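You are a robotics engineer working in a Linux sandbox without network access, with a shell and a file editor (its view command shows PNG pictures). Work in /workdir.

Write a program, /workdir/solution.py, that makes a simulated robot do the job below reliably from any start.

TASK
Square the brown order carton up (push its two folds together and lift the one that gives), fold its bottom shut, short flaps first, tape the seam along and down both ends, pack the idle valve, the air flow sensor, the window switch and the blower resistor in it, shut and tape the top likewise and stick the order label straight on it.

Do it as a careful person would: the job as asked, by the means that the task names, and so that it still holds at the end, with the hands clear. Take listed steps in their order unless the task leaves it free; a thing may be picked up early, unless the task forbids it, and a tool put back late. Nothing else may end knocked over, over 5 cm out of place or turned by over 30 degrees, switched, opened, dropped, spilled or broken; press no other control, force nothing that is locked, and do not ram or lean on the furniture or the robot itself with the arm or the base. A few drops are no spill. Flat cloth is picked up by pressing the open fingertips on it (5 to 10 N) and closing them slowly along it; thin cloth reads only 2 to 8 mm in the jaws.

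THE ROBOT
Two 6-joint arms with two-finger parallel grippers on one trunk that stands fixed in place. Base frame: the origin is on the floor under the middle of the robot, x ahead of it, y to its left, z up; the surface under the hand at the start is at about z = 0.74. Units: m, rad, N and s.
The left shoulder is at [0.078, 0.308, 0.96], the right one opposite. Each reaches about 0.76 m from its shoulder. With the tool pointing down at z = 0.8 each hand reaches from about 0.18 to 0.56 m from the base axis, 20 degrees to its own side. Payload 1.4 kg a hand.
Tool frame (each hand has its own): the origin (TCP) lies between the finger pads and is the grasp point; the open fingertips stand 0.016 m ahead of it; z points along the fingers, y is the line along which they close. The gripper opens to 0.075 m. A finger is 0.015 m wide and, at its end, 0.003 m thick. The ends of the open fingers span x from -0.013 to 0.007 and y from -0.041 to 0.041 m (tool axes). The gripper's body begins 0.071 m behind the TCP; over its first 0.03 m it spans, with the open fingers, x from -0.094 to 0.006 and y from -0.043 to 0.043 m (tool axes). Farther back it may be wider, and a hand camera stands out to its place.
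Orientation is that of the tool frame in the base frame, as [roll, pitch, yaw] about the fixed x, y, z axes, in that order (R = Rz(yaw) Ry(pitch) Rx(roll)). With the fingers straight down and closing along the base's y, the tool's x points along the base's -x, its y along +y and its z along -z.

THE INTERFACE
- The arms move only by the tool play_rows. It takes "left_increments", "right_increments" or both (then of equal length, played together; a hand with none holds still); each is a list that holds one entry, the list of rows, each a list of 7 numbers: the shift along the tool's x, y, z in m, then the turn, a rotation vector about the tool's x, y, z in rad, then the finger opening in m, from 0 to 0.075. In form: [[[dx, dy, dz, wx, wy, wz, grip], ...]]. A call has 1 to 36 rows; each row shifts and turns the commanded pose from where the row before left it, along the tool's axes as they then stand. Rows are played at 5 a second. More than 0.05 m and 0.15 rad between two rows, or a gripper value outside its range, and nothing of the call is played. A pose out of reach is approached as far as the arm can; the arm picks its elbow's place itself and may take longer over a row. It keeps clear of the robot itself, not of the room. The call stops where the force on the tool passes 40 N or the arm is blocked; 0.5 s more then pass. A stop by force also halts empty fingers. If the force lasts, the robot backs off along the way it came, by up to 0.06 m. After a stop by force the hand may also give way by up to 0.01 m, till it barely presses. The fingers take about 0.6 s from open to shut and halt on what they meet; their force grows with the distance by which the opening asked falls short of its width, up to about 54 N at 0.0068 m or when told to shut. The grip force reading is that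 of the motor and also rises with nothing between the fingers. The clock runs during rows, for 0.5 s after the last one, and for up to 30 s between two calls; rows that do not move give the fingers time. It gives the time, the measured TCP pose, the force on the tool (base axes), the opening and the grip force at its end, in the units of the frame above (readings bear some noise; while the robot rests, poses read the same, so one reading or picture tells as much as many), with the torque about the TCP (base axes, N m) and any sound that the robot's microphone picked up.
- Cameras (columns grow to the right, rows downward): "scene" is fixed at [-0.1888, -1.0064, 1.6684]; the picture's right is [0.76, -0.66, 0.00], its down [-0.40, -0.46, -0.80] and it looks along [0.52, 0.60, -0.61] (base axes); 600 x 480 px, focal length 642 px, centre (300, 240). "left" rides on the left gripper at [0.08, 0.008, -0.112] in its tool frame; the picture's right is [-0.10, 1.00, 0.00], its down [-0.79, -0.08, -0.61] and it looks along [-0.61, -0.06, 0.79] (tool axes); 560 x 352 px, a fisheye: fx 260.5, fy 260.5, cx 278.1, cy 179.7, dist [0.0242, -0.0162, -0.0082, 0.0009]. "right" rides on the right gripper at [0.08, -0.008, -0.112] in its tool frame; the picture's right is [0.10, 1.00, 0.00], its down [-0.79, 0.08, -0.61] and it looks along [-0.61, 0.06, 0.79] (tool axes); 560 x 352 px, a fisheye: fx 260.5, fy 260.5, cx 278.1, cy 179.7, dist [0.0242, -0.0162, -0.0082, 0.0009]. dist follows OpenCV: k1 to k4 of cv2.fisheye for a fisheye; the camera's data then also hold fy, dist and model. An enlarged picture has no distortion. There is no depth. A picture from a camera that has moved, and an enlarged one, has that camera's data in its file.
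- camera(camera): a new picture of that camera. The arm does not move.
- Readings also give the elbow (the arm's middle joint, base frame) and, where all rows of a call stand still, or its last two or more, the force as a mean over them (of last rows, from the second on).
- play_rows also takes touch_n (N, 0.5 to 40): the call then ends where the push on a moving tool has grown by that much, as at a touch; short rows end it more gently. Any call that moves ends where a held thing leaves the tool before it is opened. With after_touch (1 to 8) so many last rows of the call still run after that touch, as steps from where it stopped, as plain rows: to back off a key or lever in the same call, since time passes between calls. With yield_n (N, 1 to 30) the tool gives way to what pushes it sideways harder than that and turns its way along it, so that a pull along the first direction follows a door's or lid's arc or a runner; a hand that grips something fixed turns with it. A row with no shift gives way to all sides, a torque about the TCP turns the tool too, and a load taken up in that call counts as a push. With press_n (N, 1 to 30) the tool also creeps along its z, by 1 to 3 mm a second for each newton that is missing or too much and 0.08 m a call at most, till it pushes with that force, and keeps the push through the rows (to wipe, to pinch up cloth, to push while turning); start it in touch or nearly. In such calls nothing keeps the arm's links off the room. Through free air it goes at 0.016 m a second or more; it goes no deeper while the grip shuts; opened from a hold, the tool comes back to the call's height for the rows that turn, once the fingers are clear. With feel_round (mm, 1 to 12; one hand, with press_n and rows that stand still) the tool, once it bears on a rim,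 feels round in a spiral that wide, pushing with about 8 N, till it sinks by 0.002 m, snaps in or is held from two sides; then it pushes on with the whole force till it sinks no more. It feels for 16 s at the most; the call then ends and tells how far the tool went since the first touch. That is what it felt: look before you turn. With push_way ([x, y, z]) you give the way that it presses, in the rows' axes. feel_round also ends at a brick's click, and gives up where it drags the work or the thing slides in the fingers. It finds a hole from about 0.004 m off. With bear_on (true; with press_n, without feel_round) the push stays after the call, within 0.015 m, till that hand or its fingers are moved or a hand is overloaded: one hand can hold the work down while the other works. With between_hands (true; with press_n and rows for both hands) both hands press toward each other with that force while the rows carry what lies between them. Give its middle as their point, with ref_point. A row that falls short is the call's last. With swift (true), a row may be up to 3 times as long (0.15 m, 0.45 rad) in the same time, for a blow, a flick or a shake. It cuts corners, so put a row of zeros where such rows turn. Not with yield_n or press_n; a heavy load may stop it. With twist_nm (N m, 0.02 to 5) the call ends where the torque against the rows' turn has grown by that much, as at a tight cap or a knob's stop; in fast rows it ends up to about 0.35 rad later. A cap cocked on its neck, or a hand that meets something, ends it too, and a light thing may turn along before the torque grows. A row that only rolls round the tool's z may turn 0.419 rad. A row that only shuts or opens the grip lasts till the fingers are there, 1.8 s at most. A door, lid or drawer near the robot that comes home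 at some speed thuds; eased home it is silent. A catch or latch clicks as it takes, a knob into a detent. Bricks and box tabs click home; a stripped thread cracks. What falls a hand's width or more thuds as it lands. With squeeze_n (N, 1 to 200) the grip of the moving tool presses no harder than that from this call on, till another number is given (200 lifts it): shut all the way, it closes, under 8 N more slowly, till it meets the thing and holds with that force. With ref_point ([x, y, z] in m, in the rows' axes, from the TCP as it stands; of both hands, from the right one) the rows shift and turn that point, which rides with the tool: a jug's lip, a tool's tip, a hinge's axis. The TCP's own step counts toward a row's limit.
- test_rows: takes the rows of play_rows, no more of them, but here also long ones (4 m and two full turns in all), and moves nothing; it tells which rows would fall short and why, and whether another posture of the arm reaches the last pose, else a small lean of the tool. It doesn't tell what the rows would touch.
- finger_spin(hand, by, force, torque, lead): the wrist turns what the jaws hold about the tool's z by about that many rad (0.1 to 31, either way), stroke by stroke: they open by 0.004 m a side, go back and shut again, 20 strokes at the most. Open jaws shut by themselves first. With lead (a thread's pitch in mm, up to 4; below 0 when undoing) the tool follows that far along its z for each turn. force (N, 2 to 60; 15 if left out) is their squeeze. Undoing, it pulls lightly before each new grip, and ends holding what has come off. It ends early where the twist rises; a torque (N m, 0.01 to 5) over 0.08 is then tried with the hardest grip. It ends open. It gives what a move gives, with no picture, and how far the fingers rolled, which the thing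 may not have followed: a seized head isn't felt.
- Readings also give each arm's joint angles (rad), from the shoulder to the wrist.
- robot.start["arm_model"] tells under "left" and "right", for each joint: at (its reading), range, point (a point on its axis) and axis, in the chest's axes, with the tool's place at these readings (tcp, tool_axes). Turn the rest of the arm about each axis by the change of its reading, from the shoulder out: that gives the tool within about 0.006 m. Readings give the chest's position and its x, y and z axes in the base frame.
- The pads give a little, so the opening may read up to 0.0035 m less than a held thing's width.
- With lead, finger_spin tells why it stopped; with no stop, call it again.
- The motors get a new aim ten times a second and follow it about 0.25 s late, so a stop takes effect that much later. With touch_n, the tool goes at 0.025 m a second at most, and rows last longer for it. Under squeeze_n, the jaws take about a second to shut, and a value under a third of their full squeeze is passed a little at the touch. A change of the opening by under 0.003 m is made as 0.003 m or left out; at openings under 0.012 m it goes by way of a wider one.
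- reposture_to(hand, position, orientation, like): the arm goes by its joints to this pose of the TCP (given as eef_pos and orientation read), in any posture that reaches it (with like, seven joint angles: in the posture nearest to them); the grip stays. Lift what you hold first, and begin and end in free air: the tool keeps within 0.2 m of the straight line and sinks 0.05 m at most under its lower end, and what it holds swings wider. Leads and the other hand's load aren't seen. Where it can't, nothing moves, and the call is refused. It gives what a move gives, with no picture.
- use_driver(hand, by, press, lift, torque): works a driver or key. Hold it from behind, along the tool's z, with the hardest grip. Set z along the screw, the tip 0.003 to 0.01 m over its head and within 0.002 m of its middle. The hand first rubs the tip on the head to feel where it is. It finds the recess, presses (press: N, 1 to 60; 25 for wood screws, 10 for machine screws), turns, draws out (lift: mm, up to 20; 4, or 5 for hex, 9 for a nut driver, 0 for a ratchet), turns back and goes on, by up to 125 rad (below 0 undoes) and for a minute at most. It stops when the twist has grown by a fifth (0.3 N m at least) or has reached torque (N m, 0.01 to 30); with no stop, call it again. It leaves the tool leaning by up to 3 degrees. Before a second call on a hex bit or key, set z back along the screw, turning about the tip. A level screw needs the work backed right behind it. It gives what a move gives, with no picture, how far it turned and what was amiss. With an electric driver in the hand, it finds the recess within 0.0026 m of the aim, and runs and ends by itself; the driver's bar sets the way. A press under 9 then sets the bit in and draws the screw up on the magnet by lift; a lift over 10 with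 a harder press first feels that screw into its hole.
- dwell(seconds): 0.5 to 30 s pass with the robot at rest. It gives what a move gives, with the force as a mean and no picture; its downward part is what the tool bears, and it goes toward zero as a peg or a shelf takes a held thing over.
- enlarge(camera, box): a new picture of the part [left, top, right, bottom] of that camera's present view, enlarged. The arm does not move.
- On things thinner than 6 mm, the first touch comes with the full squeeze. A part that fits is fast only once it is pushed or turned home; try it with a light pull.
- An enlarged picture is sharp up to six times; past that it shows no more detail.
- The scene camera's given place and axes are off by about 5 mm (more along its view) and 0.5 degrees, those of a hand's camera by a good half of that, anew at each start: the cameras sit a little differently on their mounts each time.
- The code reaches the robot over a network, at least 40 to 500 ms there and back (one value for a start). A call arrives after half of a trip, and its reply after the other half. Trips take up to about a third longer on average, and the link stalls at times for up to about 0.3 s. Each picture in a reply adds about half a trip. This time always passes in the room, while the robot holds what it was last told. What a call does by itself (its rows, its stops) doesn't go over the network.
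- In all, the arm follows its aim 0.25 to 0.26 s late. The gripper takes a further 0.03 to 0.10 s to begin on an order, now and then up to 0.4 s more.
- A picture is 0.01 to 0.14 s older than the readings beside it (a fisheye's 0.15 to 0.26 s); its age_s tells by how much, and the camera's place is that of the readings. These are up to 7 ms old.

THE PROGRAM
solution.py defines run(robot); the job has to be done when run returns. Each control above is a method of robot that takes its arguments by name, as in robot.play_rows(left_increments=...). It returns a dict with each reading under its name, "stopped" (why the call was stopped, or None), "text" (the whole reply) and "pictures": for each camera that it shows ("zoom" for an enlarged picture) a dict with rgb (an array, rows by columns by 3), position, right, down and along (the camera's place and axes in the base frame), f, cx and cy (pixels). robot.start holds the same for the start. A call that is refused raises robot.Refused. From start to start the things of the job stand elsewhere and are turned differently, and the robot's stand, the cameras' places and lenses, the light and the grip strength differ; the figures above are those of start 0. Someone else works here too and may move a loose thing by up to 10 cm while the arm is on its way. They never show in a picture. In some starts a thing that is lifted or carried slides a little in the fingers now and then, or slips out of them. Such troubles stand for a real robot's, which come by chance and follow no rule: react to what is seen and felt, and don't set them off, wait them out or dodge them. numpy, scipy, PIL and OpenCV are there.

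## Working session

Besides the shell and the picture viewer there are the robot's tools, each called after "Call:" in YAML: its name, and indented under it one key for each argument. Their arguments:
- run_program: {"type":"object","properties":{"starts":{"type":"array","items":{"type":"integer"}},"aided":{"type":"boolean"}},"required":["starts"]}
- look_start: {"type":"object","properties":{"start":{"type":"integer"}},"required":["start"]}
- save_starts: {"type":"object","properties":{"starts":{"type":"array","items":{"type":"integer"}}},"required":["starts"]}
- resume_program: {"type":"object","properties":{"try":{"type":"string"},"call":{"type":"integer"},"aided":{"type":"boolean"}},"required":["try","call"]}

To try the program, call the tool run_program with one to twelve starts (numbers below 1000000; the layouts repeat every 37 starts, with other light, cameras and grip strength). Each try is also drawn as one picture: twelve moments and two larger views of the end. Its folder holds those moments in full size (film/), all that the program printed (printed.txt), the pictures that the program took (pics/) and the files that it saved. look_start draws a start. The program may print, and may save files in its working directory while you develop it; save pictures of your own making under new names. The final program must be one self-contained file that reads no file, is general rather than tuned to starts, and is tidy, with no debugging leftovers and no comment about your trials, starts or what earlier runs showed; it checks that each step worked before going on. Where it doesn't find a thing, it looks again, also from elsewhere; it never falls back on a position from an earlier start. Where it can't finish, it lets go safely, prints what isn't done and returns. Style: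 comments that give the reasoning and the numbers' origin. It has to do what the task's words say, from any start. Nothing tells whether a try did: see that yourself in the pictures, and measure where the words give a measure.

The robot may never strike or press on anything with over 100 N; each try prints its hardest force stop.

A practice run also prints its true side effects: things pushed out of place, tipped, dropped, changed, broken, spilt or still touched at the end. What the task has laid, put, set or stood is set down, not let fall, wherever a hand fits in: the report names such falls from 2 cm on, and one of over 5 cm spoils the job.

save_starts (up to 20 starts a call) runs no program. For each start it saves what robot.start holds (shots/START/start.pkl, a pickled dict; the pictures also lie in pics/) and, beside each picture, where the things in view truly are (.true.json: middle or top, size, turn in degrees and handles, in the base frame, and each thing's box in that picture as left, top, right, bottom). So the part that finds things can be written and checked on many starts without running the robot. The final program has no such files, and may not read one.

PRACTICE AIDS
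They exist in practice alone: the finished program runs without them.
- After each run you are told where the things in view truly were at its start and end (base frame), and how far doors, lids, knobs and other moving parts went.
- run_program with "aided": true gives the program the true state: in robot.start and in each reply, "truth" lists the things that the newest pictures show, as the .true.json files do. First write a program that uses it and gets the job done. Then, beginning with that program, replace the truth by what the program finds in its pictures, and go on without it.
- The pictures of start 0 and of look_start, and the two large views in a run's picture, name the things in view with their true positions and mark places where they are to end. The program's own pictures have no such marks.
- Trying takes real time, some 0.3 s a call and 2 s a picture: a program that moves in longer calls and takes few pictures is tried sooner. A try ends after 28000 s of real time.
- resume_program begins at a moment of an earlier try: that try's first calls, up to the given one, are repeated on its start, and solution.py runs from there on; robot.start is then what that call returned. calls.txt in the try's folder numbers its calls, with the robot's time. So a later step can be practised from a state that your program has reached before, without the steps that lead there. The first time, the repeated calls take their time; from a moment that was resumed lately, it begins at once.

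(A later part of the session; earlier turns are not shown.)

```bash
cd /workdir; wc -c dev/m_*.py; cat dev/go.sh; cat dev/x_run.py; cat dev/m_shove.py
```

```text
  8783 dev/m_arm.py
  3970 dev/m_body.py
  9819 dev/m_carry.py
  3050 dev/m_carton.py
  9079 dev/m_erect.py
  6916 dev/m_eyes.py
 12675 dev/m_find.py
  7183 dev/m_fold.py
  1451 dev/m_job.py
  5697 dev/m_kin.py
  8670 dev/m_label.py
  9326 dev/m_pack.py
 10651 dev/m_plan.py
  5989 dev/m_shove.py
 14251 dev/m_tape.py
  2379 dev/m_things.py
  7886 dev/m_view.py
127775 total
#!/bin/bash
# go.sh 'settings' : build the dev program
cd /workdir; echo "$1" | dev/mk.sh $(cat dev/mods) x_run
import builtins,traceback
if not DRY:
    _LOG=open('log.txt','w')
    def print(*a,**k): k.pop('file',0); builtins.print(*a,file=_LOG,flush=True,**k)
def run(robot):
    global TRACE
    TRACE=not DRY
    g=Job(robot); steps=g.steps(); k=FIRST
    if RESUME and not DRY: load(g,*RESUME); FIX(g)
    try:
        for k in range(0 if DRY else FIRST,LAST):
            print('== %d %s [%d] t=%.0f'%(k,steps[k][0],NCALL[0],g.readings['clock']))
            g.persist(steps[k][1]); save(g,'s%d'%(k+1) if k else 'found')
        builtins.print('DONE',LAST)
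    except (Failed,robot.Refused) as e:
        if DRY: raise
        print(traceback.format_exc()); builtins.print('FAILED step',k,e)
    except Exception:
        print(traceback.format_exc()); raise
    g.let_go(); DRY or box_true(g)
RESUME=None; FIRST=0; LAST=12; LIMIT=9000; FIX=lambda g:None

# ------------------------------------------------------------------ shoving the carton over the table

GYRATION = 0.135                              # about how far from its middle the carton bears on the table


def all_standing(xs, ys, yaws, z):
    x, y, yaw = grid(xs, ys, yaws).T
    return pose(np.c_[x, y, 0 * x + z], frame_zx(Z, arm_plane(np.radians(yaw))[0]))


def at_each(frames, points):
    return points @ np.swapaxes(frames[:, :3, :3], 1, 2) + frames[:, None, :3, 3]


def hull(height, top=FLAP):
    """The carton as one box in its own frame."""
    return Box(pose(), (-LONG / 2 - CARD, -SHORT / 2 - CARD, -height), (LONG / 2 + CARD, SHORT / 2 + CARD, top))


def remoteness(frames, goal):
    """About how far the corners of cartons lie from the goal's. Half a turn changes nothing."""
    return length(frames[..., :2, 3] - goal[:2, 3]) + 0.15 * np.arccos(np.abs(frames[..., :3, 0] @ goal[:3, 0]).clip(0, 1))


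class Shoving(Finding):

    def room_round(self, frames, thing, overhang=0.02, boxes=None):
        """How clear of the other things and of the table's edge a box would be in each frame."""
        points = at_each(frames, thing.points())
        return np.min([box.distance(points).min(1) for box in boxes or self.boxes("carton")]
                      + [within(self.outline, points).min(1) + overhang], 0)

    def better_place(self, frame, places, cost_at, gain):
        """The nearby place that makes the next step easiest, if it gains that much over the present one."""
        now = cost_at(frame)
        costs = [cost_at(place) + 3 * remoteness(place, frame) for place in places if now > gain]
        print('  cost here %.1f best %.1f' % (now, min(costs, default=now)))
        return places[np.argmin(costs)] if min(costs, default=now) < now - gain else None

    def shove_carton(self, goal):
        carton = self.carton
        carton.frame = self.shove(carton.frame, hull(carton.height, 0).placed(carton.frame), GYRATION, goal, self.solids["carton"])
        self.find_carton()

    def plan_shove(self, side, edge, inward, depth, moves, boxes):
        """The pose in which the shut fingers reach that deep past a point of an upper edge, and its cost."""
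        R = attitudes(side, edge, range(-30, 61, 10), range(-60, 61, 15), range(-100, 101, 25))
        R = R[(rise(R, -inward) > -35) & (rise(R, Z) > 15)]
        tips, ridges = (ends @ np.swapaxes(R, 1, 2) for ends in (RIDGE_START, RIDGE_WAY))
        lowest = tips[..., 2].min(1, keepdims=True)
        under = np.concatenate([tips, tips + ridges * ((lowest + depth - tips[..., 2]) / ridges[..., 2]).clip(0)[..., None]], 1)
        foremost = under[np.arange(len(R)), (under @ inward).argmax(1)]
        options = pose(edge - np.c_[foremost[:, :2], lowest + depth], R)
        return self.easiest(side, options, [pose(-0.018 * inward), *moves], boxes, over(10 - rise(R, -inward), 45),
                            touching=4, opening=0, alone=True)

    def shove(self, frame, thing, gyration, goal, own):
        """One push with a fingertip on a side of a box, towards the goal and with a second push in mind. frame lies at the
        thing's balance; own are its boxes among the solids. Gives the frame that should result."""
        boxes, shape = [box for box in self.boxes() if box not in own], thing.placed(inv(frame))
        depth, stride, pushes = min(2 * thing.half[2], 0.03), gyration / 27, []
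        for turn, aside in product(INWARD.values(), np.linspace(-0.8, 0.8, 5)):
            inward, along = rot(Z, turn).T[:2]
            spot = at(shape.frame, (aside * along - inward + Z) * shape.half)
            # With dry friction it slides along the push and turns by the push's leverage.
            step = pose(stride * inward, turn_by(stride * cross(spot, inward) * Z / gyration ** 2))
            where = at(frame, spot), frame[:3, :3] @ inward, depth
            cost, side = min((self.plan_shove(side, *where, [], boxes)[1], side) for side in SIDES)
            if cost < 4 and min(box.distance(where[0] - 0.018 * where[1] - depth * Z) for box in boxes) > 0.008:
                pushes += [(cost, side, where, np.array([np.linalg.matrix_power(step, k) for k in range(0, count, 2)]))
                           for count in range(3, 20, 2)]
        if not pushes:
            return frame
        ease, steps = np.array([push[0] for push in pushes]) / 100, np.array([push[3][-1] for push in pushes])
        first = remoteness(frame @ steps, goal)
        second = (remoteness((frame @ steps)[:, None] @ steps, goal) + ease + 0.015).min(1)
        wanted = min(0.03, self.room_round(frame[None], shape, 0.05, boxes)[0])
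        costs = 0.25 * first + np.minimum(first, second) + over(wanted - self.room_round(frame @ steps, shape, 0.05, boxes), 0.08)
        plans = []
        for k in np.argsort(costs + ease)[:12]:
            _, side, where, way = pushes[k]
            moves = frame @ way @ inv(frame)
            T, cost = self.plan_shove(side, *where, moves[-1:], boxes)
            plans.append((costs[k] + cost / 100 + over(cost - 4, 10), side, where[1], T, moves, cost))
        _, side, inward, T, moves, cost = min(plans, key=lambda plan: plan[0])
        note(self, side, [T], [cost, 1000 + 1000 * remoteness(frame, goal), 1000 + 1000 * remoteness(moves[-1] @ frame, goal)])
        print('  shove from', frame[:2, 3].round(3), round(heading(frame[:3, 0])), 'to', (moves[-1] @ frame)[:2, 3].round(3), round(heading((moves[-1] @ frame)[:3, 0])), 'goal', goal[:2, 3].round(3), round(heading(goal[:3, 0])))
        off = pose(-0.018 * inward) @ T
        self.make_room(side)
        self.go(side, pose(0.03 * Z) @ off, 0)
        self.line({side: off}, pace=0.008, push={side: -Z * (thing.half[2] < 0.02)})       # by a low thing it slides on the table
        self.line({side: list(moves @ T)}, pace=0.008)
        self.line({side: [moves[-1] @ off, pose(0.03 * Z) @ moves[-1] @ off]}, pace=0.012, push={side: 0 * Z})
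        return moves[-1] @ frame
```

```bash
cd /workdir; cat dev/m_pack.py dev/m_job.py
```

```text
# ------------------------------------------------------------------ packing
# With its camera the hand is nearly as long as the carton. Only the right one reaches all of the
# bottom, and only with some grips. So a part that it cannot take that way is first laid ready for it.

def tilted(yaw, roll, pitch):
    return Rotation.from_euler("ZXY", np.c_[yaw, roll, pitch], degrees=True).as_matrix()


PART_GRIPS = held_at(0.01 * Z, tilted(*grid((0, 180), (0, -10, 10), range(120, 241, 10)).T))
PART_BALLS = np.array([[x, 0, PART[2] / 2, PART[1] / 2] for x in (-0.02, 0.02)])
PART_GYRATION = length(PART[:2]) / 12 ** 0.5
BOTTOM = 2 * CARD - WALL - CARD / 2           # its inside, in the carton's frame
# Two rows of two: where along the carton they may go, and how far they are slid there. The second row
# shoves the first up to the near end, which leaves the far flap room to be creased right down.
ROWS, LANES = [((-0.066, -0.052), 0), ((0.008,), 0.026)], np.array([-0.034, -0.024, 0.034, 0.044])


class Packing(Taping):

    last_lane = laid_ready = 0

    def shaft(self):
        """The carton with thick walls, which cannot slip between the hand's balls."""
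        return [Box(self.carton.crease(edge), (-0.06, -0.14, -WALL), (CARD / 2, 0.14, FLAP)) for edge in INWARD] + self.boxes("carton")

    def plan_stowing(self, lanes):
        """For each grip the best tool pose in the next row, and its cost. The part may come down a little tilted."""
        along, slide = ROWS[self.packed // 2]
        x, y, yaw, roll, pitch = grid(along, lanes, (-12, 0, 12), (-9, 0, 9), range(-10, 11, 5)).T
        height = BOTTOM + 0.003 + np.radians(np.abs(np.c_[pitch, roll])) @ PART[:2] / 2
        poses = self.carton.frame @ pose(np.c_[x, y, height], tilted(yaw, roll, pitch)) @ PART_GRIPS[:, None]
        liking = (yaw / 20) ** 2 + (roll / 20) ** 2 + (pitch / 20) ** 2 + 30 * (0.044 - np.abs(y))
        costs = np.max([[self.strain(RIGHT, pose(back * self.carton.frame[:3, 0]) @ options, self.shaft(), opening=0.055, alone=True)[1]
                         for options in poses] for back in {0, slide}], 0) + liking
        return poses[np.arange(len(poses)), costs.argmin(1)], costs.min(1)

    def part_costs(self, side, places, grips, but):
        """How hard each grip is on a part in each place, with one part out of the way."""
        poses, boxes = (places[:, None] @ grips).reshape(-1, 4, 4), [box for box in self.boxes() if box is not self.solids["parts"][but]]
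        costs = [self.strain(side, pose(z * Z) @ poses, boxes, touching=0, opening=0.07, alone=True)[1] for z in (0, 0.055)]
        return np.maximum(*costs).reshape(len(places), -1)

    def take_part(self, side, k, grip):
        """It is looked at once more from just above."""
        arm, part = self.arm[side], self.parts[k]
        self.make_room(side)
        self.go(side, pose(0.055 * Z) @ part @ grip, 0.07)
        self.settle(side, within=0.003)
        self.expect_parts(self.parts[:k] + self.parts[k + 1:])
        view = self.look(side)
        view.hide_boxes(self.boxes("trunk"), margin=0)
        found, match = self.fit_part([view], part, 3)
        seen_parts(self, [view], [(found, match), (part, 0)])
        if match < 0.2 or np.greater(apart(found, part), (0.016, 0.35)).any():
            raise Missed("a part has been moved")
        self.line({side: [pose(0.04 * Z) @ found @ grip, found @ grip]}, pace=0.012)
        self.grasp(side, (0.008, 0.066), 30)
        arm.load = np.c_[at(inv(grip), PART_BALLS[:, :3]), PART_BALLS[:, 3]]
        self.line({side: pose(0.05 * Z) @ found @ grip}, pace=0.012)
        print('gap', arm.gap)

    def stow(self, T):
        """Straight up from the pose in the carton. Higher up the hand has to lean away from its shoulder."""
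        down = pose(ROWS[self.packed // 2][1] * self.carton.frame[:3, 0]) @ T
        tip = at(down, TIP)
        outward = unit((tip - FOOT[RIGHT]) * (1, 1, 0))
        options = np.array([held_at(tip + share * (self.carton.middle - tip) * (1, 1, 0), rot(cross(outward, Z), lean) @ T[:3, :3])
                            for share in (0, 0.2, 0.4, 0.6) for lean in range(0, 41, 4)])
        steps = [pose(z * Z) @ options for z in (0.205, 0.16, 0.12, 0.08, 0.04)] + [down[None], T[None]]
        way, cost = self.choose(RIGHT, steps, [self.shaft()] * len(steps), opening=0.055, alone=True)
        note(self, RIGHT, way, [cost])
        self.set_down(RIGHT, way)

    def pick_costs(self):
        """By side, part and grip."""
        return np.array([[self.part_costs(side, part[None], PART_GRIPS, k)[0] for k, part in enumerate(self.parts)] for side in SIDES])

    def turn_part(self, k):
        """Far out the hand has to lean, so the jaws only get round a part that points towards it. Another is first pushed round."""
        part, box = self.parts[k], self.solids["parts"][k]
        places = part @ all_standing((-0.02, 0, 0.02), (-0.02, 0, 0.02), range(-80, 81, 20), 0)
        costs = np.min([self.part_costs(side, places, PART_GRIPS[::2], k).min(1) for side in SIDES], 0)
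        self.shove(part, box, PART_GYRATION, places[(costs + 10 * remoteness(places, part)).argmin()], [box])
        if not self.look_for_parts(len(self.parts), self.parts):
            raise Missed("a part is not in sight")

    def lay_ready(self, k, wanted, site):
        """Move a part to where it is clear of the carton's site, and the right hand can take it with one of the wanted grips."""
        picks = self.pick_costs()[:, k]
        if picks.min() > 5 + self.laid_ready:
            return self.turn_part(k)
        side, picks = SIDES[picks.min(1).argmin()], picks[picks.min(1).argmin()]
        first, second = np.argsort(picks)[:10], np.argsort(wanted)[:4]
        places = all_standing(np.arange(0.2, 0.6, 0.03), np.arange(-0.5, 0.3, 0.03), range(0, 360, 20), self.table)
        others = [box for box in self.boxes() if box is not self.solids["parts"][k]] + [hull(self.carton.height).placed(self.carton.frame)]
        places = places[np.min([box.distance(places[:, :3, 3]) for box in others] + [within(self.outline, places[:, :3, 3])], 0) > 0.055]
        setting = self.part_costs(side, places, PART_GRIPS[first], k) + picks[first]
        costs = (setting.min(1) + (self.part_costs(RIGHT, places, PART_GRIPS[second], k) + wanted[second]).min(1)
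                 + over(0.1 - hull(self.carton.height).placed(site).distance(places[:, :3, 3]), 0.035))
        best = (costs + remoteness(places, self.parts[k])).argmin()
        grip = PART_GRIPS[first[setting[best].argmin()]]
        note(self, side, [places[best] @ grip], [costs[best] - wanted.min()])
        self.take_part(side, k, grip)
        self.set_down(side, [pose(z * Z) @ places[best] @ grip for z in (0.05, 0.001)])
        self.expect_parts(self.parts + [places[best]])

    def pack_next(self):
        """Stow a part, or lay the one ready that is easiest to take."""
        poses, wanted = self.plan_stowing(LANES[(LANES * self.last_lane < 0) | (self.packed % 2 == 0)])
        picks = self.pick_costs()
        costs = picks[SIDES.index(RIGHT)] + wanted
        k, grip = np.unravel_index(costs.argmin(), costs.shape)
        if costs.min() > wanted.min() + 2.5 + self.laid_ready:
            self.laid_ready += 1
            return self.lay_ready(picks.min((0, 2)).argmin(), wanted, self.carton.frame)
        note(self, RIGHT, [poses[grip]], [costs.min() - wanted.min()])
        self.take_part(RIGHT, k, PART_GRIPS[grip])
        self.stow(poses[grip])
        self.packed, self.laid_ready, self.last_lane = self.packed + 1, 0, at(inv(self.carton.frame) @ poses[grip], TIP)[1]
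        self.find_carton(); TRACE and (cam(self, RIGHT), parts_true(self))

    def handle_part(self, action, *arguments):
        """After a mishap the parts are looked for anew."""
        known = list(self.parts)
        try:
            action(*arguments)
        except Missed as trouble:
            print('MISSED', trouble)
            lost = [pose(arm.tip) for arm in self.arm.values() if arm.held and not arm.holding]
            inside = hull(WALL, 0.3).placed(self.carton.frame).distance(self.arm[RIGHT].tip) < 0.03
            self.let_go()
            self.find_carton()
            if not self.look_for_parts(4 - self.packed, known + lost):
                if not (self.taped and inside) or len(self.parts) < 3 - self.packed:
                    raise Failed("a part is not in sight")
                self.packed += 1              # it has fallen into the carton

    def stand_up(self):
        """Parts that lie where the carton has to stand are first moved aside."""
        self.solids["parts"] = []
        site, ideal = self.workplace()
        self.expect_parts(self.parts)
        for _ in range(4):
            if self.workplace()[1] < ideal + 2:
                break
            k = hull(self.carton.height).placed(site).distance(np.array(self.parts)[:, :3, 3]).argmin()
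            self.handle_part(self.lay_ready, k, 1 + PART_GRIPS[:, 2, 2], site)
        self.to_workplace(self.working_costs)

    def pack(self):
        if not self.packed:
            self.to_workplace(self.working_costs)
        for _ in range(30):
            if self.packed == 4:
                return
            self.handle_part(self.pack_next)
        raise Failed("not all parts can be packed")

# ------------------------------------------------------------------ the job

class Job(Labelling):

    def steps(self):
        return [("finding the things", self.find_all), ("making room", self.clear_gun), ("squaring the carton up", self.square_up),
                ("standing it up", self.stand_up), ("folding the bottom", self.fold_flaps), ("taping the bottom", self.tape_seam), ("turning it over", self.turn_upright),
                ("packing the parts", self.pack), ("folding the top", self.fold_flaps), ("taping the top", self.tape_seam),
                ("putting the tape gun back", self.return_gun), ("laying the label on", self.stick_label),
                ("pressing the label down", self.smooth_label)]

    def persist(self, step):
        """After a mishap: let go, look at the carton, and go on with the step from how things then stand."""
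        for _ in range(3):
            try:
                return step()
            except Missed as trouble:
                print('MISSED', trouble)
                self.let_go()
                if self.carton:
                    self.find_carton()
        step()


def run(robot):
    job = Job(robot)
    steps = job.steps()
    try:
        while steps:
            job.persist(steps[0][1])
            del steps[0]
    except (Failed, robot.Refused) as trouble:
        print("Stopped, because %s. Not done: %s." % (trouble, ", ".join(name for name, _ in steps)))
    job.let_go()
```

```bash
cd /workdir; cat dev/m_tape.py dev/m_plan.py
```

```text
# ------------------------------------------------------------------ taping

ROLLING = 7.0                                 # N; the tape takes from about 4 N on
RIPS = 14                                     # one for each 0.025 of tape that takes: two on each end and ten along the seam


def gun_grip(slant, rolled=False, along=-0.052):
    """The tool in the gun's frame: on the handle, slant degrees to it, and if rolled with the camera towards the nose."""
    return pose((along, HANDLE_Y, -0.003), frame_zy(rot(Y, slant) @ X, -Y if rolled else Y))


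def gun_at(along, height, lean):
    """The gun in the carton's frame, its roller over the seam, its handle leaning towards the near end."""
    R = frame_zx(-Y, rot(Y, -lean) @ -Z)
    return held_at((along, 0, height), R, ROLLER)


# Where the roller goes, as place along the seam, height over it and the handle's lean: up the far end,
# along the seam and down the near end. There the handle has to lean over, or the roll would meet the carton.
OFF_WALL, OFF_TOP = LONG / 2 + CARD + ROLLER_RADIUS, CARD / 2 + ROLLER_RADIUS
UP = [(OFF_WALL, -0.037, 0), (OFF_WALL, -0.01, 5)]
ALONG = [(0.112, OFF_TOP, 15), (0.04, OFF_TOP, 20), (-0.03, OFF_TOP, 25), (-0.118, OFF_TOP, 40)]
DOWN = [(-OFF_WALL, -0.014, 52), (-OFF_WALL, -0.034, 52)]
OUTERMOST = [(0.165, -0.037, 0), (0.138, 0.025, 12), (-0.15, 0.022, 52), (-0.137, -0.06, 52), (-0.142, -0.06, 27), (-0.17, -0.04, 32)]
CUT = (42, 36, 31, 27, 23)                    # as the handle is raised, the blade meets the tape at about 36 degrees
TAPING_GRIP = gun_grip(75, True)
PLAIN_GRIPS = np.array([gun_grip(slant, False, along) for along in (-0.052, -0.085, -0.12) for slant in (75, 90, 60, 45, 32)])


def gun_load(grip):
    return np.c_[at(inv(grip), GUN_BALLS[:, :3]), GUN_BALLS[:, 3]]


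class Taping(Carrying):

    def taping_costs(self, frames):
        """How hard the taping is with the carton in each frame. The left arm has to pass the gun on the
        seam's left, so the seam points about at its shoulder, and the right arm must not come round the far end."""
        left, right = (np.linalg.inv(frames) @ (*FOOT[side], 1) for side in SIDES)
        costs = over(length(left[:, :2]) - 0.62, 0.06) + over(-left[:, 1], 0.07) + over(right[:, 0] + 0.1, 0.04)
        poses = frames[costs < 30, None] @ [gun_at(*station) @ TAPING_GRIP for station in UP + ALONG[::3] + DOWN + OUTERMOST]
        costs[costs < 30] += self.strain(RIGHT, poses, self.boxes("carton", "gun"), opening=0.022, alone=True, load=gun_load(TAPING_GRIP)[2:])[1].max(1)
        return np.minimum(costs, 30) + over(0.07 - self.room_round(frames, hull(self.carton.height)), 0.035)

    def working_costs(self, frames):
        """The same, if the carton drifts as it does while its flaps are folded: by some 0.02 and 6 degrees."""
        return np.mean([self.taping_costs(frames @ standing(0, y, yaw, 0)) for y, yaw in product((-0.015, 0.015), (-4, 8))], 0)

    def workplace(self):
        """Where the carton stands best, and the cost there."""
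        places = self.places(range(-80, 1, 5))[0]
        places = places[np.argsort(self.taping_costs(places))[:300]]
        costs = self.working_costs(places) + 2 * remoteness(places, self.carton.frame)
        note(self, RIGHT, [places[costs.argmin()] @ gun_at(*UP[0]) @ TAPING_GRIP], [costs.min()])
        return places[costs.argmin()], costs.min()

    def to_workplace(self, costs_of):
        for attempt in range(9):
            now = costs_of(self.carton.frame[None])[0] if self.carton.frame[2, 2] > 0.5 else np.inf
            print('  work cost %.1f' % now)
            if now < 1.2:
                return
            goal, best = self.workplace()
            if now < 1.2 * best + 0.8 + 0.3 * attempt:
                return
            self.move_towards(goal)
        raise Failed("the carton cannot be brought within reach")

    def fold_flaps(self):
        """Once one long flap is down, it holds both short ones."""
        for attempt in range(5):
            if self.carton.folded[RIGHT]:
                self.stroke_flap(LEFT)
                if self.find_folded(LEFT):
                    return
                continue
            self.to_workplace(self.working_costs)
            for edge in ENDS:
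                self.stroke_flap(edge)
                self.find_carton(**{edge: 60})
            self.squeeze_crease(FAR, 160, 4 + 5 * attempt)
            self.find_carton(far=90)
            self.to_workplace(self.working_costs)
            save(self, 'short%d' % self.packed)
            self.stroke_flap(RIGHT, hold=True)
            if self.find_folded(RIGHT):
                self.carton.folded[NEAR] = 85
        raise Failed("the long flaps do not fold")

    def look_for_gun(self):
        points = np.vstack(corners_of(gun_boxes(self.gun)))
        views = []
        self.make_room(RIGHT)
        for again in range(5):
            views.append(self.look_at(RIGHT, points, 0.3 + 0.05 * again, again))
            with suppress(Failed):
                if again and self.find_gun(views[-2:]):
                    return
        raise Failed("the tape gun is not in sight")

    def grip_costs(self, places, grips):
        """For the gun lying in each place, how hard each grip is."""
        poses = (places[:, None] @ grips).reshape(-1, 4, 4)
        costs = [self.strain(RIGHT, pose(z * Z) @ poses, self.boxes("gun"), touching=6, opening=0.06, alone=True)[1] for z in (0, 0.05)]
        return np.maximum(*costs).reshape(len(places), -1) + 0.07 * np.arange(len(grips))

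    def shift_gun(self, place):
        costs = self.grip_costs(np.array([self.gun, place]), PLAIN_GRIPS).max(0)
        note(self, RIGHT, [self.gun @ PLAIN_GRIPS[costs.argmin()]], [costs.min()])
        self.take_gun(PLAIN_GRIPS[costs.argmin()])
        self.lay_gun(place)
        self.look_for_gun()

    def shifting_costs(self, places):
        """How hard it is to lay the gun in each place, with a grip that also suits it where it lies."""
        taking = self.grip_costs(self.gun[None], PLAIN_GRIPS)[0]
        best = np.argsort(taking)[:3]
        return np.maximum(self.grip_costs(places, PLAIN_GRIPS[best]), taking[best]).min(1)

    def lay_gun_ready(self):
        """For taping the hand has to hold the gun the other way round, which the wrist seldom allows where it lies.
        So it is first laid down turned, well clear of the carton. If its handle is out of reach, a push on its nose swings that in."""
        for _ in range(3):
            if self.shifting_costs(self.gun[None])[0] > 3.5:
                nose, turn = self.solids["gun"][1], wrap(heading(self.gun[:3, 3] - FOOT[RIGHT]) - heading(self.gun[:3, 0]))
                self.shove(self.gun, nose, 0.06, self.gun @ standing(0, 0, np.clip(turn, -35, 35), 0), [nose])
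                self.look_for_gun()
        places = all_standing(np.arange(0.27, 0.6, 0.03), np.arange(-0.78, -0.35, 0.03), range(0, 101, 10), self.gun[2, 3])
        corners = at_each(places, np.vstack(corners_of(gun_boxes(pose()))))
        room = {name: np.min([box.distance(corners).min(1) for box in boxes], 0) for name, boxes in self.solids.items() if boxes and name != "gun"}
        costs = (self.grip_costs(places, TAPING_GRIP[None])[:, 0] + self.shifting_costs(places) + 2 * remoteness(places, self.gun)
                 + over(0.02 - within(self.outline, corners).min(1), 0.03) + over(0.17 - room["carton"], 0.06)
                 + over(0.05 - np.min([*room.values()], 0), 0.02))
        note(self, RIGHT, [places[costs.argmin()] @ TAPING_GRIP], [costs.min()])
        self.shift_gun(places[costs.argmin()])

    def clear_gun(self):
        """It is picked up early if it cramps the hand that lifts the fold."""
        if self.plan_opening(self.flat)[3] > 1.3 and min(box.distance(at(self.flat, FOLDS[1])) for box in self.solids["gun"]) < 0.12:
            self.look_for_gun()
            self.lay_gun_ready()

    def fetch_gun(self):
        self.look_for_gun()
        if self.grip_costs(self.gun[None], TAPING_GRIP[None])[0, 0] > 1.5:
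            self.lay_gun_ready()
        self.take_gun(TAPING_GRIP)

    def return_gun(self):
        """To where it lay, or as near to that as the arm reaches."""
        places = self.gun_home @ all_standing((0, -0.02, 0.02), (0, -0.02, 0.02), (0, -10, 10, -20, 20), 0)
        self.look_for_gun()
        for _ in range(3):
            place = places[(self.shifting_costs(places) + 20 * remoteness(places, self.gun_home)).argmin()]
            if np.less(apart(self.gun, place), (0.012, 0.1)).all():
                return
            self.shift_gun(place)
        raise Failed("the tape gun is not back in its place")

    def take_gun(self, grip):
        arm, T = self.arm[RIGHT], self.gun @ grip
        self.go(RIGHT, pose(0.05 * Z) @ T, 0.06)
        handle = Patch(self.look(RIGHT), "red", T[:3, 3], 0.15).under([at(self.gun, GUN_SHAPE[1])])
        print('  handle %.2f' % agreement(handle), np.abs(handle).sum())
        if agreement(handle) < -0.1:
            raise Missed("the tape gun has been moved")
        self.line({RIGHT: T}, pace=0.012)
        self.settle(RIGHT)
        self.grasp(RIGHT, (0.018, 0.026), 200)
        self.gun_hold, into_tool = grip, inv(grip)
        arm.weight, arm.weight_at, arm.push_at = GUN_WEIGHT, at(into_tool, GUN_BALANCE), at(into_tool, ROLLER)
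        arm.load = gun_load(grip)
        del self.solids["gun"]
        self.line({RIGHT: pose(0.03 * Z) @ T}, pace=0.012)
        gun_error(self)

    def lay_gun(self, place):
        self.make_room(RIGHT)
        self.set_down(RIGHT, [pose(z * Z) @ place @ self.gun_hold for z in (0.045, 0)])
        self.gun, self.solids["gun"] = place, gun_boxes(place)

    def rolling(self, station):
        return self.carton.frame @ gun_at(*station) @ self.gun_hold

    def holding_pose(self, options, opening, stations, lift):
        boxes = self.boxes("carton") + self.carton.boxes(left=90, right=90, near=90, far=90)
        return self.beside(LEFT, options, lift, boxes, opening, [*map(self.rolling, stations)])

    def hold_flaps(self):
        """The long flaps spring back to 45 degrees. The open left hand presses them shut, one with each finger."""
        along, skew, lean, turned = grid((-0.08, -0.06, -0.04), range(-20, 21, 10), range(-30, 61, 5), (1, -1)).T
        way, lean = arm_plane(np.radians(skew)), np.radians(lean)[:, None]
        R = frame_zy(np.sin(lean) * way[0] - np.cos(lean) * Z, turned[:, None] * way[1])
        T = self.holding_pose(self.carton.frame @ held_at(along[:, None] * X + CARD / 2 * Z, R), OPEN, UP + ALONG[:2], 0.06)
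        self.go(LEFT, pose(0.07 * Z) @ T, OPEN)
        self.settle(LEFT)
        self.line({LEFT: T}, pace=0.008, push={LEFT: -10 * Z})
        self.stay([LEFT], 4, push={LEFT: -16 * Z})
        self.carton.folded = dict.fromkeys(INWARD, 90)
        self.expect(self.carton)

    def hold_beside(self):
        """The shut left hand on the left flap, near its wall."""
        spots = at(self.carton.frame, grid((-0.06, -0.02, 0.02), (0.055, 0.068), [CARD / 2]))
        options = np.concatenate([held_at(spot, attitudes(LEFT, spot, range(10, 61, 5), rolls=range(-90, 91, 30))) for spot in spots])
        T = self.holding_pose(options, 0, ALONG[1:] + DOWN + [(-0.14, -0.06, 27)], 0.025)
        self.line({LEFT: pose(0.03 * Z) @ self.arm[LEFT].aim}, pace=0.006, push={LEFT: 0 * Z})
        self.go(LEFT, pose(0.025 * Z) @ T, 0)
        self.line({LEFT: T}, pace=0.006)
        self.stay([LEFT], 5, push={LEFT: -16 * Z})

    def roll(self, stations, push):
        """Set the roller down, press it on and roll."""
        self.line({RIGHT: self.rolling(stations[0])}, pace=0.005)
        self.stay([RIGHT], 4, push={RIGHT: self.carton.frame[:3, :3] @ push})
        gun_error(self)
        self.line({RIGHT: [*map(self.rolling, stations[1:])]}, pace=0.005)
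        gun_error(self)

    def swing(self, *stations):
        """Round a corner through the air, for the roller would jump off the edge."""
        self.line({RIGHT: self.rolling(stations[0])}, pace=0.003, push={RIGHT: 0 * Z})
        self.line({RIGHT: [*map(self.rolling, stations[1:])]}, pace=0.008)

    def lay_strip(self):
        """The tape rips off its roll as it takes, and snaps when it is cut. Tells whether one whole strip was heard."""
        self.hold_flaps(); save(self, 'held%d' % self.packed)
        self.go(RIGHT, self.rolling((0.165, *UP[0][1:])))
        self.settle(RIGHT)
        self.heard = ""
        self.roll(UP, -6 * X)
        self.swing((0.14, 0, 8), (0.138, 0.025, 12), (0.112, 0.028, 15))
        self.roll(ALONG[:2], -ROLLING * Z)
        self.hold_beside()
        self.roll(ALONG[1:], -ROLLING * Z)
        self.swing((-0.12, 0.025, 42), (-0.145, 0.022, 52), (-0.15, -0.014, 52))
        wanted = max(self.heard.count("rip") + 2, RIPS)
        self.roll(DOWN, 6 * X)
        depth = DOWN[-1][1]
        for _ in range(7):
            if self.heard.count("rip") < wanted:
                depth -= 0.006
                self.line({RIGHT: self.rolling((-OFF_WALL, depth, 52))}, rest=1)
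        gun_error(self)
        for k, lean in enumerate(CUT):
            self.line({RIGHT: self.rolling((-OFF_WALL - 0.0015 * k, depth - 0.003 * (k + 1), lean))}, pace=0.006, rest=1)
            gun_error(self)
            if self.heard.endswith("snap"):
                break
        self.swing((-0.155, depth - 0.01, 32), (-0.17, -0.04, 32))
        self.line({LEFT: pose(0.04 * Z) @ self.arm[LEFT].aim}, pace=0.006, push={LEFT: 0 * Z})
        return max(strip.count("rip") for strip in self.heard.split("snap")) >= RIPS

    def tape_seam(self):
        for _ in range(3):
            self.to_workplace(self.taping_costs)
            self.fetch_gun(); save(self, 'gun%d' % self.packed)
            sprung, whole = self.carton.moved(), False
            try:
                whole = self.lay_strip()
                self.lay_gun(self.gun)
            except Missed as trouble:
                print('MISSED', trouble)
                self.let_go()
            if self.find_carton([sprung]) > 0.3 and self.carton.folded[LEFT] == 90 and whole:
                self.taped, self.carton.shear = True, 0
                return
        raise Failed("the tape does not take")

# ------------------------------------------------------------------ choosing poses and ways

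def grid(*values):
    return np.stack(np.meshgrid(*values, indexing="ij"), -1).reshape(-1, len(values)).astype(float)


def over(excess, tolerance):
    """A cost that is 0 without excess and 1 at the tolerance."""
    return (np.maximum(excess, 0) / tolerance) ** 2


def attitudes(side, point, leans=range(-30, 81, 10), swings=range(-45, 46, 15), rolls=range(-105, 106, 15)):
    """Tool orientations near a point: leaning away from the shoulder, swung to the side and rolled (degrees)."""
    lean, swing, roll = grid(leans, swings, rolls).T
    q = np.stack([heading(point - FOOT[side]) + 0 * lean, 0 * lean, 0 * lean, 180 - lean, swing, roll], -1)
    return forward(side, np.radians(q))[:, :3, :3]


def rise(R, normal):
    """By how many degrees the shut fingers rise from a face that their tips touch."""
    return np.degrees(np.arcsin((unit(RIDGE_WAY) @ np.swapaxes(R, -1, -2) @ normal).min(-1)))


def poking(point, R, normal):
    """Tool poses that put the foremost corner of the shut fingertips on a point of a face."""
    corners = RIDGE_START @ np.swapaxes(R, 1, 2)
    return pose(point - corners[np.arange(len(R)), (corners @ normal).argmin(1)], R)


def other(side):
    return LEFT if side == RIGHT else RIGHT


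class Planner(Arms):
    """Arms that know what stands round them."""

    def __init__(self, robot):
        super().__init__(robot)
        self.table = 0.74
        self.solids = {"trunk": TRUNK}

    def boxes(self, *without):
        return [box for name, boxes in self.solids.items() if name not in without for box in boxes]

    def gaps(self, side, q, boxes, opening=None, alone=False, load=None):
        """The centre of each ball of the arm and how clear it is of the table, the boxes and the other arm."""
        arm, mate = self.arm[side], self.arm[other(side)]
        load = arm.load if load is None else load
        centres, radii = body_balls(side, q, arm.grip if opening is None else opening, load)
        free = centres[..., 2] - self.table
        for box in boxes:
            free = np.minimum(free, box.distance(centres))
        # The hand and its load may also meet their own upper arm, whose balls come last.
        riding = len(FINGER) * 2 + len(PALM) + len(load)
        own = length(centres[..., :riding, None, :] - centres[..., None, -4:, :]) - radii[-4:]
        free[..., :riding] = np.minimum(free[..., :riding], own.min(-1))
        if not alone:
            balls, sizes = body_balls(mate.side, mate.q, mate.grip, mate.load)
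            free = np.minimum(free, (cdist(centres.reshape(-1, 3), balls) - sizes).min(-1).reshape(free.shape))
        return centres, free - radii

    def strain(self, side, poses, boxes, touching=2, **how):
        """Joint angles, and a cost that passes 1 as a joint nears its limit or a ball, but the first few, a box."""
        q, room = inverse(side, poses)
        cost = over(0.2 - room, 0.12) + 100 * (room < 0)
        near = room > -0.1
        free = self.gaps(side, q[near], boxes, **how)[1][:, touching:]
        cost[near] += ((np.maximum(0.025 - free, 0) / 0.018) ** 3).max(-1)
        return q, cost

    def choose(self, side, steps, boxes=None, liking=None, **how):
        """One pose from each step's options, so that the whole way is easy, clear and smooth. Gives its worst cost too."""
        total = before = None
        trail = []
        for k, options in enumerate(steps):
            q, cost = self.strain(side, options, boxes[k] if boxes else self.boxes(), **how)
            cost = cost + (liking[k] if liking else 0)
            keep = np.argsort(cost)[:400]
            q, cost = q[keep], cost[keep]
            onward = np.zeros((len(q), 1)) if k == 0 else total + 3 * cdist(q, before, "sqeuclidean")
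            trail.append((options[keep], cost, onward.argmin(1)))
            total, before = cost + onward.min(1), q
        way, worst, index = [], 0, total.argmin()
        for options, cost, came_from in trail[::-1]:
            way, worst, index = [options[index]] + way, max(worst, cost[index]), came_from[index]
        return way, worst

    def easiest(self, side, options, moves, boxes, liking=0, **how):
        """The option that is best at its worst when it is carried through these moves, and that cost."""
        costs = np.zeros(len(options))
        for k, move in enumerate(moves):
            hopeful = np.argsort(costs + liking)[:600 if k else None]
            costs[np.setdiff1d(np.arange(len(costs)), hopeful)] = np.inf
            costs[hopeful] = np.maximum(costs[hopeful], self.strain(side, move @ options[hopeful], boxes, **how)[1])
        return options[(costs + liking).argmin()], (costs + liking).min()

    def beside(self, side, options, lift, boxes, opening, way):
        """The easiest of these poses, reached from that high above, that leaves room for the other arm on its way."""
        mate = self.arm[other(side)]
        q, cost = self.strain(side, options, boxes, touching=4, opening=opening, alone=True)
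        cost += self.strain(side, pose(lift * Z) @ options, boxes, touching=4, opening=opening, alone=True)[1]
        balls, sizes = body_balls(mate.side, inverse(mate.side, np.array(way))[0], 0.022, mate.load)
        good = np.argsort(cost)[:2500]
        centres, radii = body_balls(side, q[good], opening)
        free = (cdist(centres.reshape(-1, 3), balls.reshape(-1, 3)) - np.tile(sizes, len(balls))).min(1).reshape(len(good), -1) - radii
        cost = cost[good] + (np.maximum(0.04 - free.min(1), 0) / 0.025) ** 3 + (1 + options[good, 2, 2])
        note(self, side, [options[good[cost.argmin()]]], [cost.min(), 1000 + 1000 * free.min(1)[cost.argmin()]])
        return options[good[cost.argmin()]]

    def route(self, side, goal, opening):
        """A clear joint path: the shortest way through a cloud of postures, checked link by link."""
        arm, boxes = self.arm[side], self.boxes()
        ends = np.array([arm.q, goal])
        opening = max(opening, arm.grip)
        end_centres, end_free = self.gaps(side, ends, boxes, opening)

        def link(a, b, step):
            return np.linspace(a, b, 2 + int(np.abs((b - a) * SWEEP).max() / step))

        def clear(a, b, margin):
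            # The ends may lie close to something, so the margin opens like a funnel from them.
            centres, free = self.gaps(side, link(a, b, 0.008), boxes, opening)
            funnel = (end_free[:, None] + 0.2 * length(centres - end_centres[:, None])).min(0)
            return (free > np.minimum(margin, funnel - 0.004)).all()

        random = np.random.default_rng(0)
        tools = forward(side, ends)[random.integers(2, size=150)]
        away = random.uniform((-0.1, -0.1, 0), (0.06, 0.1, 0.25), (150, 3)) - 0.05 * tools[:, :3, 2]
        backed, room = inverse(side, pose(away * random.uniform(0.2, 1, (150, 1))) @ tools)
        loose = ends[0] + random.uniform(size=(150, 1)) * (goal - ends[0]) + random.normal(0, 0.35, (150, 6))
        cloud = np.vstack([backed[room > 0.03], np.clip(loose, LOW + 0.1, HIGH - 0.1)])
        for margin in (0.03, 0.015, 0.005):
            nodes = np.array([*ends, *(q for q in cloud if clear(q, q, margin))]) if not clear(*ends, margin) else ends
            lengths = cdist(nodes * SWEEP, nodes * SWEEP) + 0.02
            for _ in range(300):
                before = dijkstra(lengths, indices=0, return_predecessors=True)[1]
                if before[1] < 0:
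                    break
                chain = [1]
                while chain[0]:
                    chain.insert(0, before[chain[0]])
                links = list(zip(chain, chain[1:]))
                blocked = [pair for pair in links if not clear(*nodes[list(pair)], margin)]
                if not blocked:
                    return [q for pair in links for q in [*link(*nodes[list(pair)], 0.03)[1:], nodes[pair[1]]]]
                for pair in blocked:
                    lengths[pair] = 0
        raise Missed("the %s arm finds no clear way" % side)

    def go(self, side, T, opening=None):
        """Through free air to a pose."""
        opening = self.arm[side].grip if opening is None else opening
        goal, room = inverse(side, T)
        if room < -0.05:
            raise Missed("the %s arm cannot reach" % side)
        for _ in range(3):
            path = self.route(side, np.clip(goal, LOW, HIGH), opening)
            if self.play({side: path}, push={side: np.zeros(3)}, grip={side: opening}):
                return
        raise Missed("the %s arm is blocked on its way" % side)

    def go_both(self, poses):
        """With shut jaws. The arm whose goal is the clearer of the other arm goes first."""
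        room = {side: self.gaps(side, inverse(side, T)[0], [], 0)[1][6:].min() for side, T in poses.items()}
        first = max(room, key=room.get)
        if room[first] < 0.02:
            self.make_room(first)
        for side in (first, other(first)):
            self.go(side, poses[side], 0)

    def park(self, side):
        """Drawn in and turned outward, high above the table."""
        T = forward(side, np.radians([-5 if side == LEFT else -35, -15, 85, 75, 0, 0]))
        if apart(T, self.arm[side].aim)[0] > 0.01:
            self.go(side, T)

    def make_room(self, side):
        self.park(other(side))

    def set_down(self, side, way):
        """Down along these poses, open just enough, and back."""
        arm = self.arm[side]
        self.go(side, way[0])
        self.settle(side, within=0.003)
        self.line({side: way[1:]}, pace=0.008)
        trace(self, side, 'down %.4f' % arm.gap)
        arm.empty()
        self.stay([side])
        self.set_grip(side, min(max(arm.gap, 0.04) + 0.016, OPEN))
        self.line({side: way[-2::-1]}, pace=0.014)

    def let_go(self):
        """After a mishap: stop pushing, draw the hands up, put back what they still hold, and park them."""
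        for side, arm in self.arm.items():
            if not (arm.holding and len(arm.load)):
                arm.empty()
                self.set_grip(side, min(arm.gap + 0.02, OPEN), push={side: 0 * Z})
            with suppress(Failed):
                self.line({side: pose(0.04 * Z - 0.02 * arm.aim[:3, 2]) @ arm.aim}, pace=0.008, push={side: 0 * Z})
        for side in SIDES + SIDES:            # the first may have to wait for the second
            with suppress(Failed):
                if self.arm[side].holding:
                    self.set_down(side, [pose(z * Z) @ self.arm[side].taken_at for z in (0.05, 0)])
                self.arm[side].empty()
                self.park(side)
```

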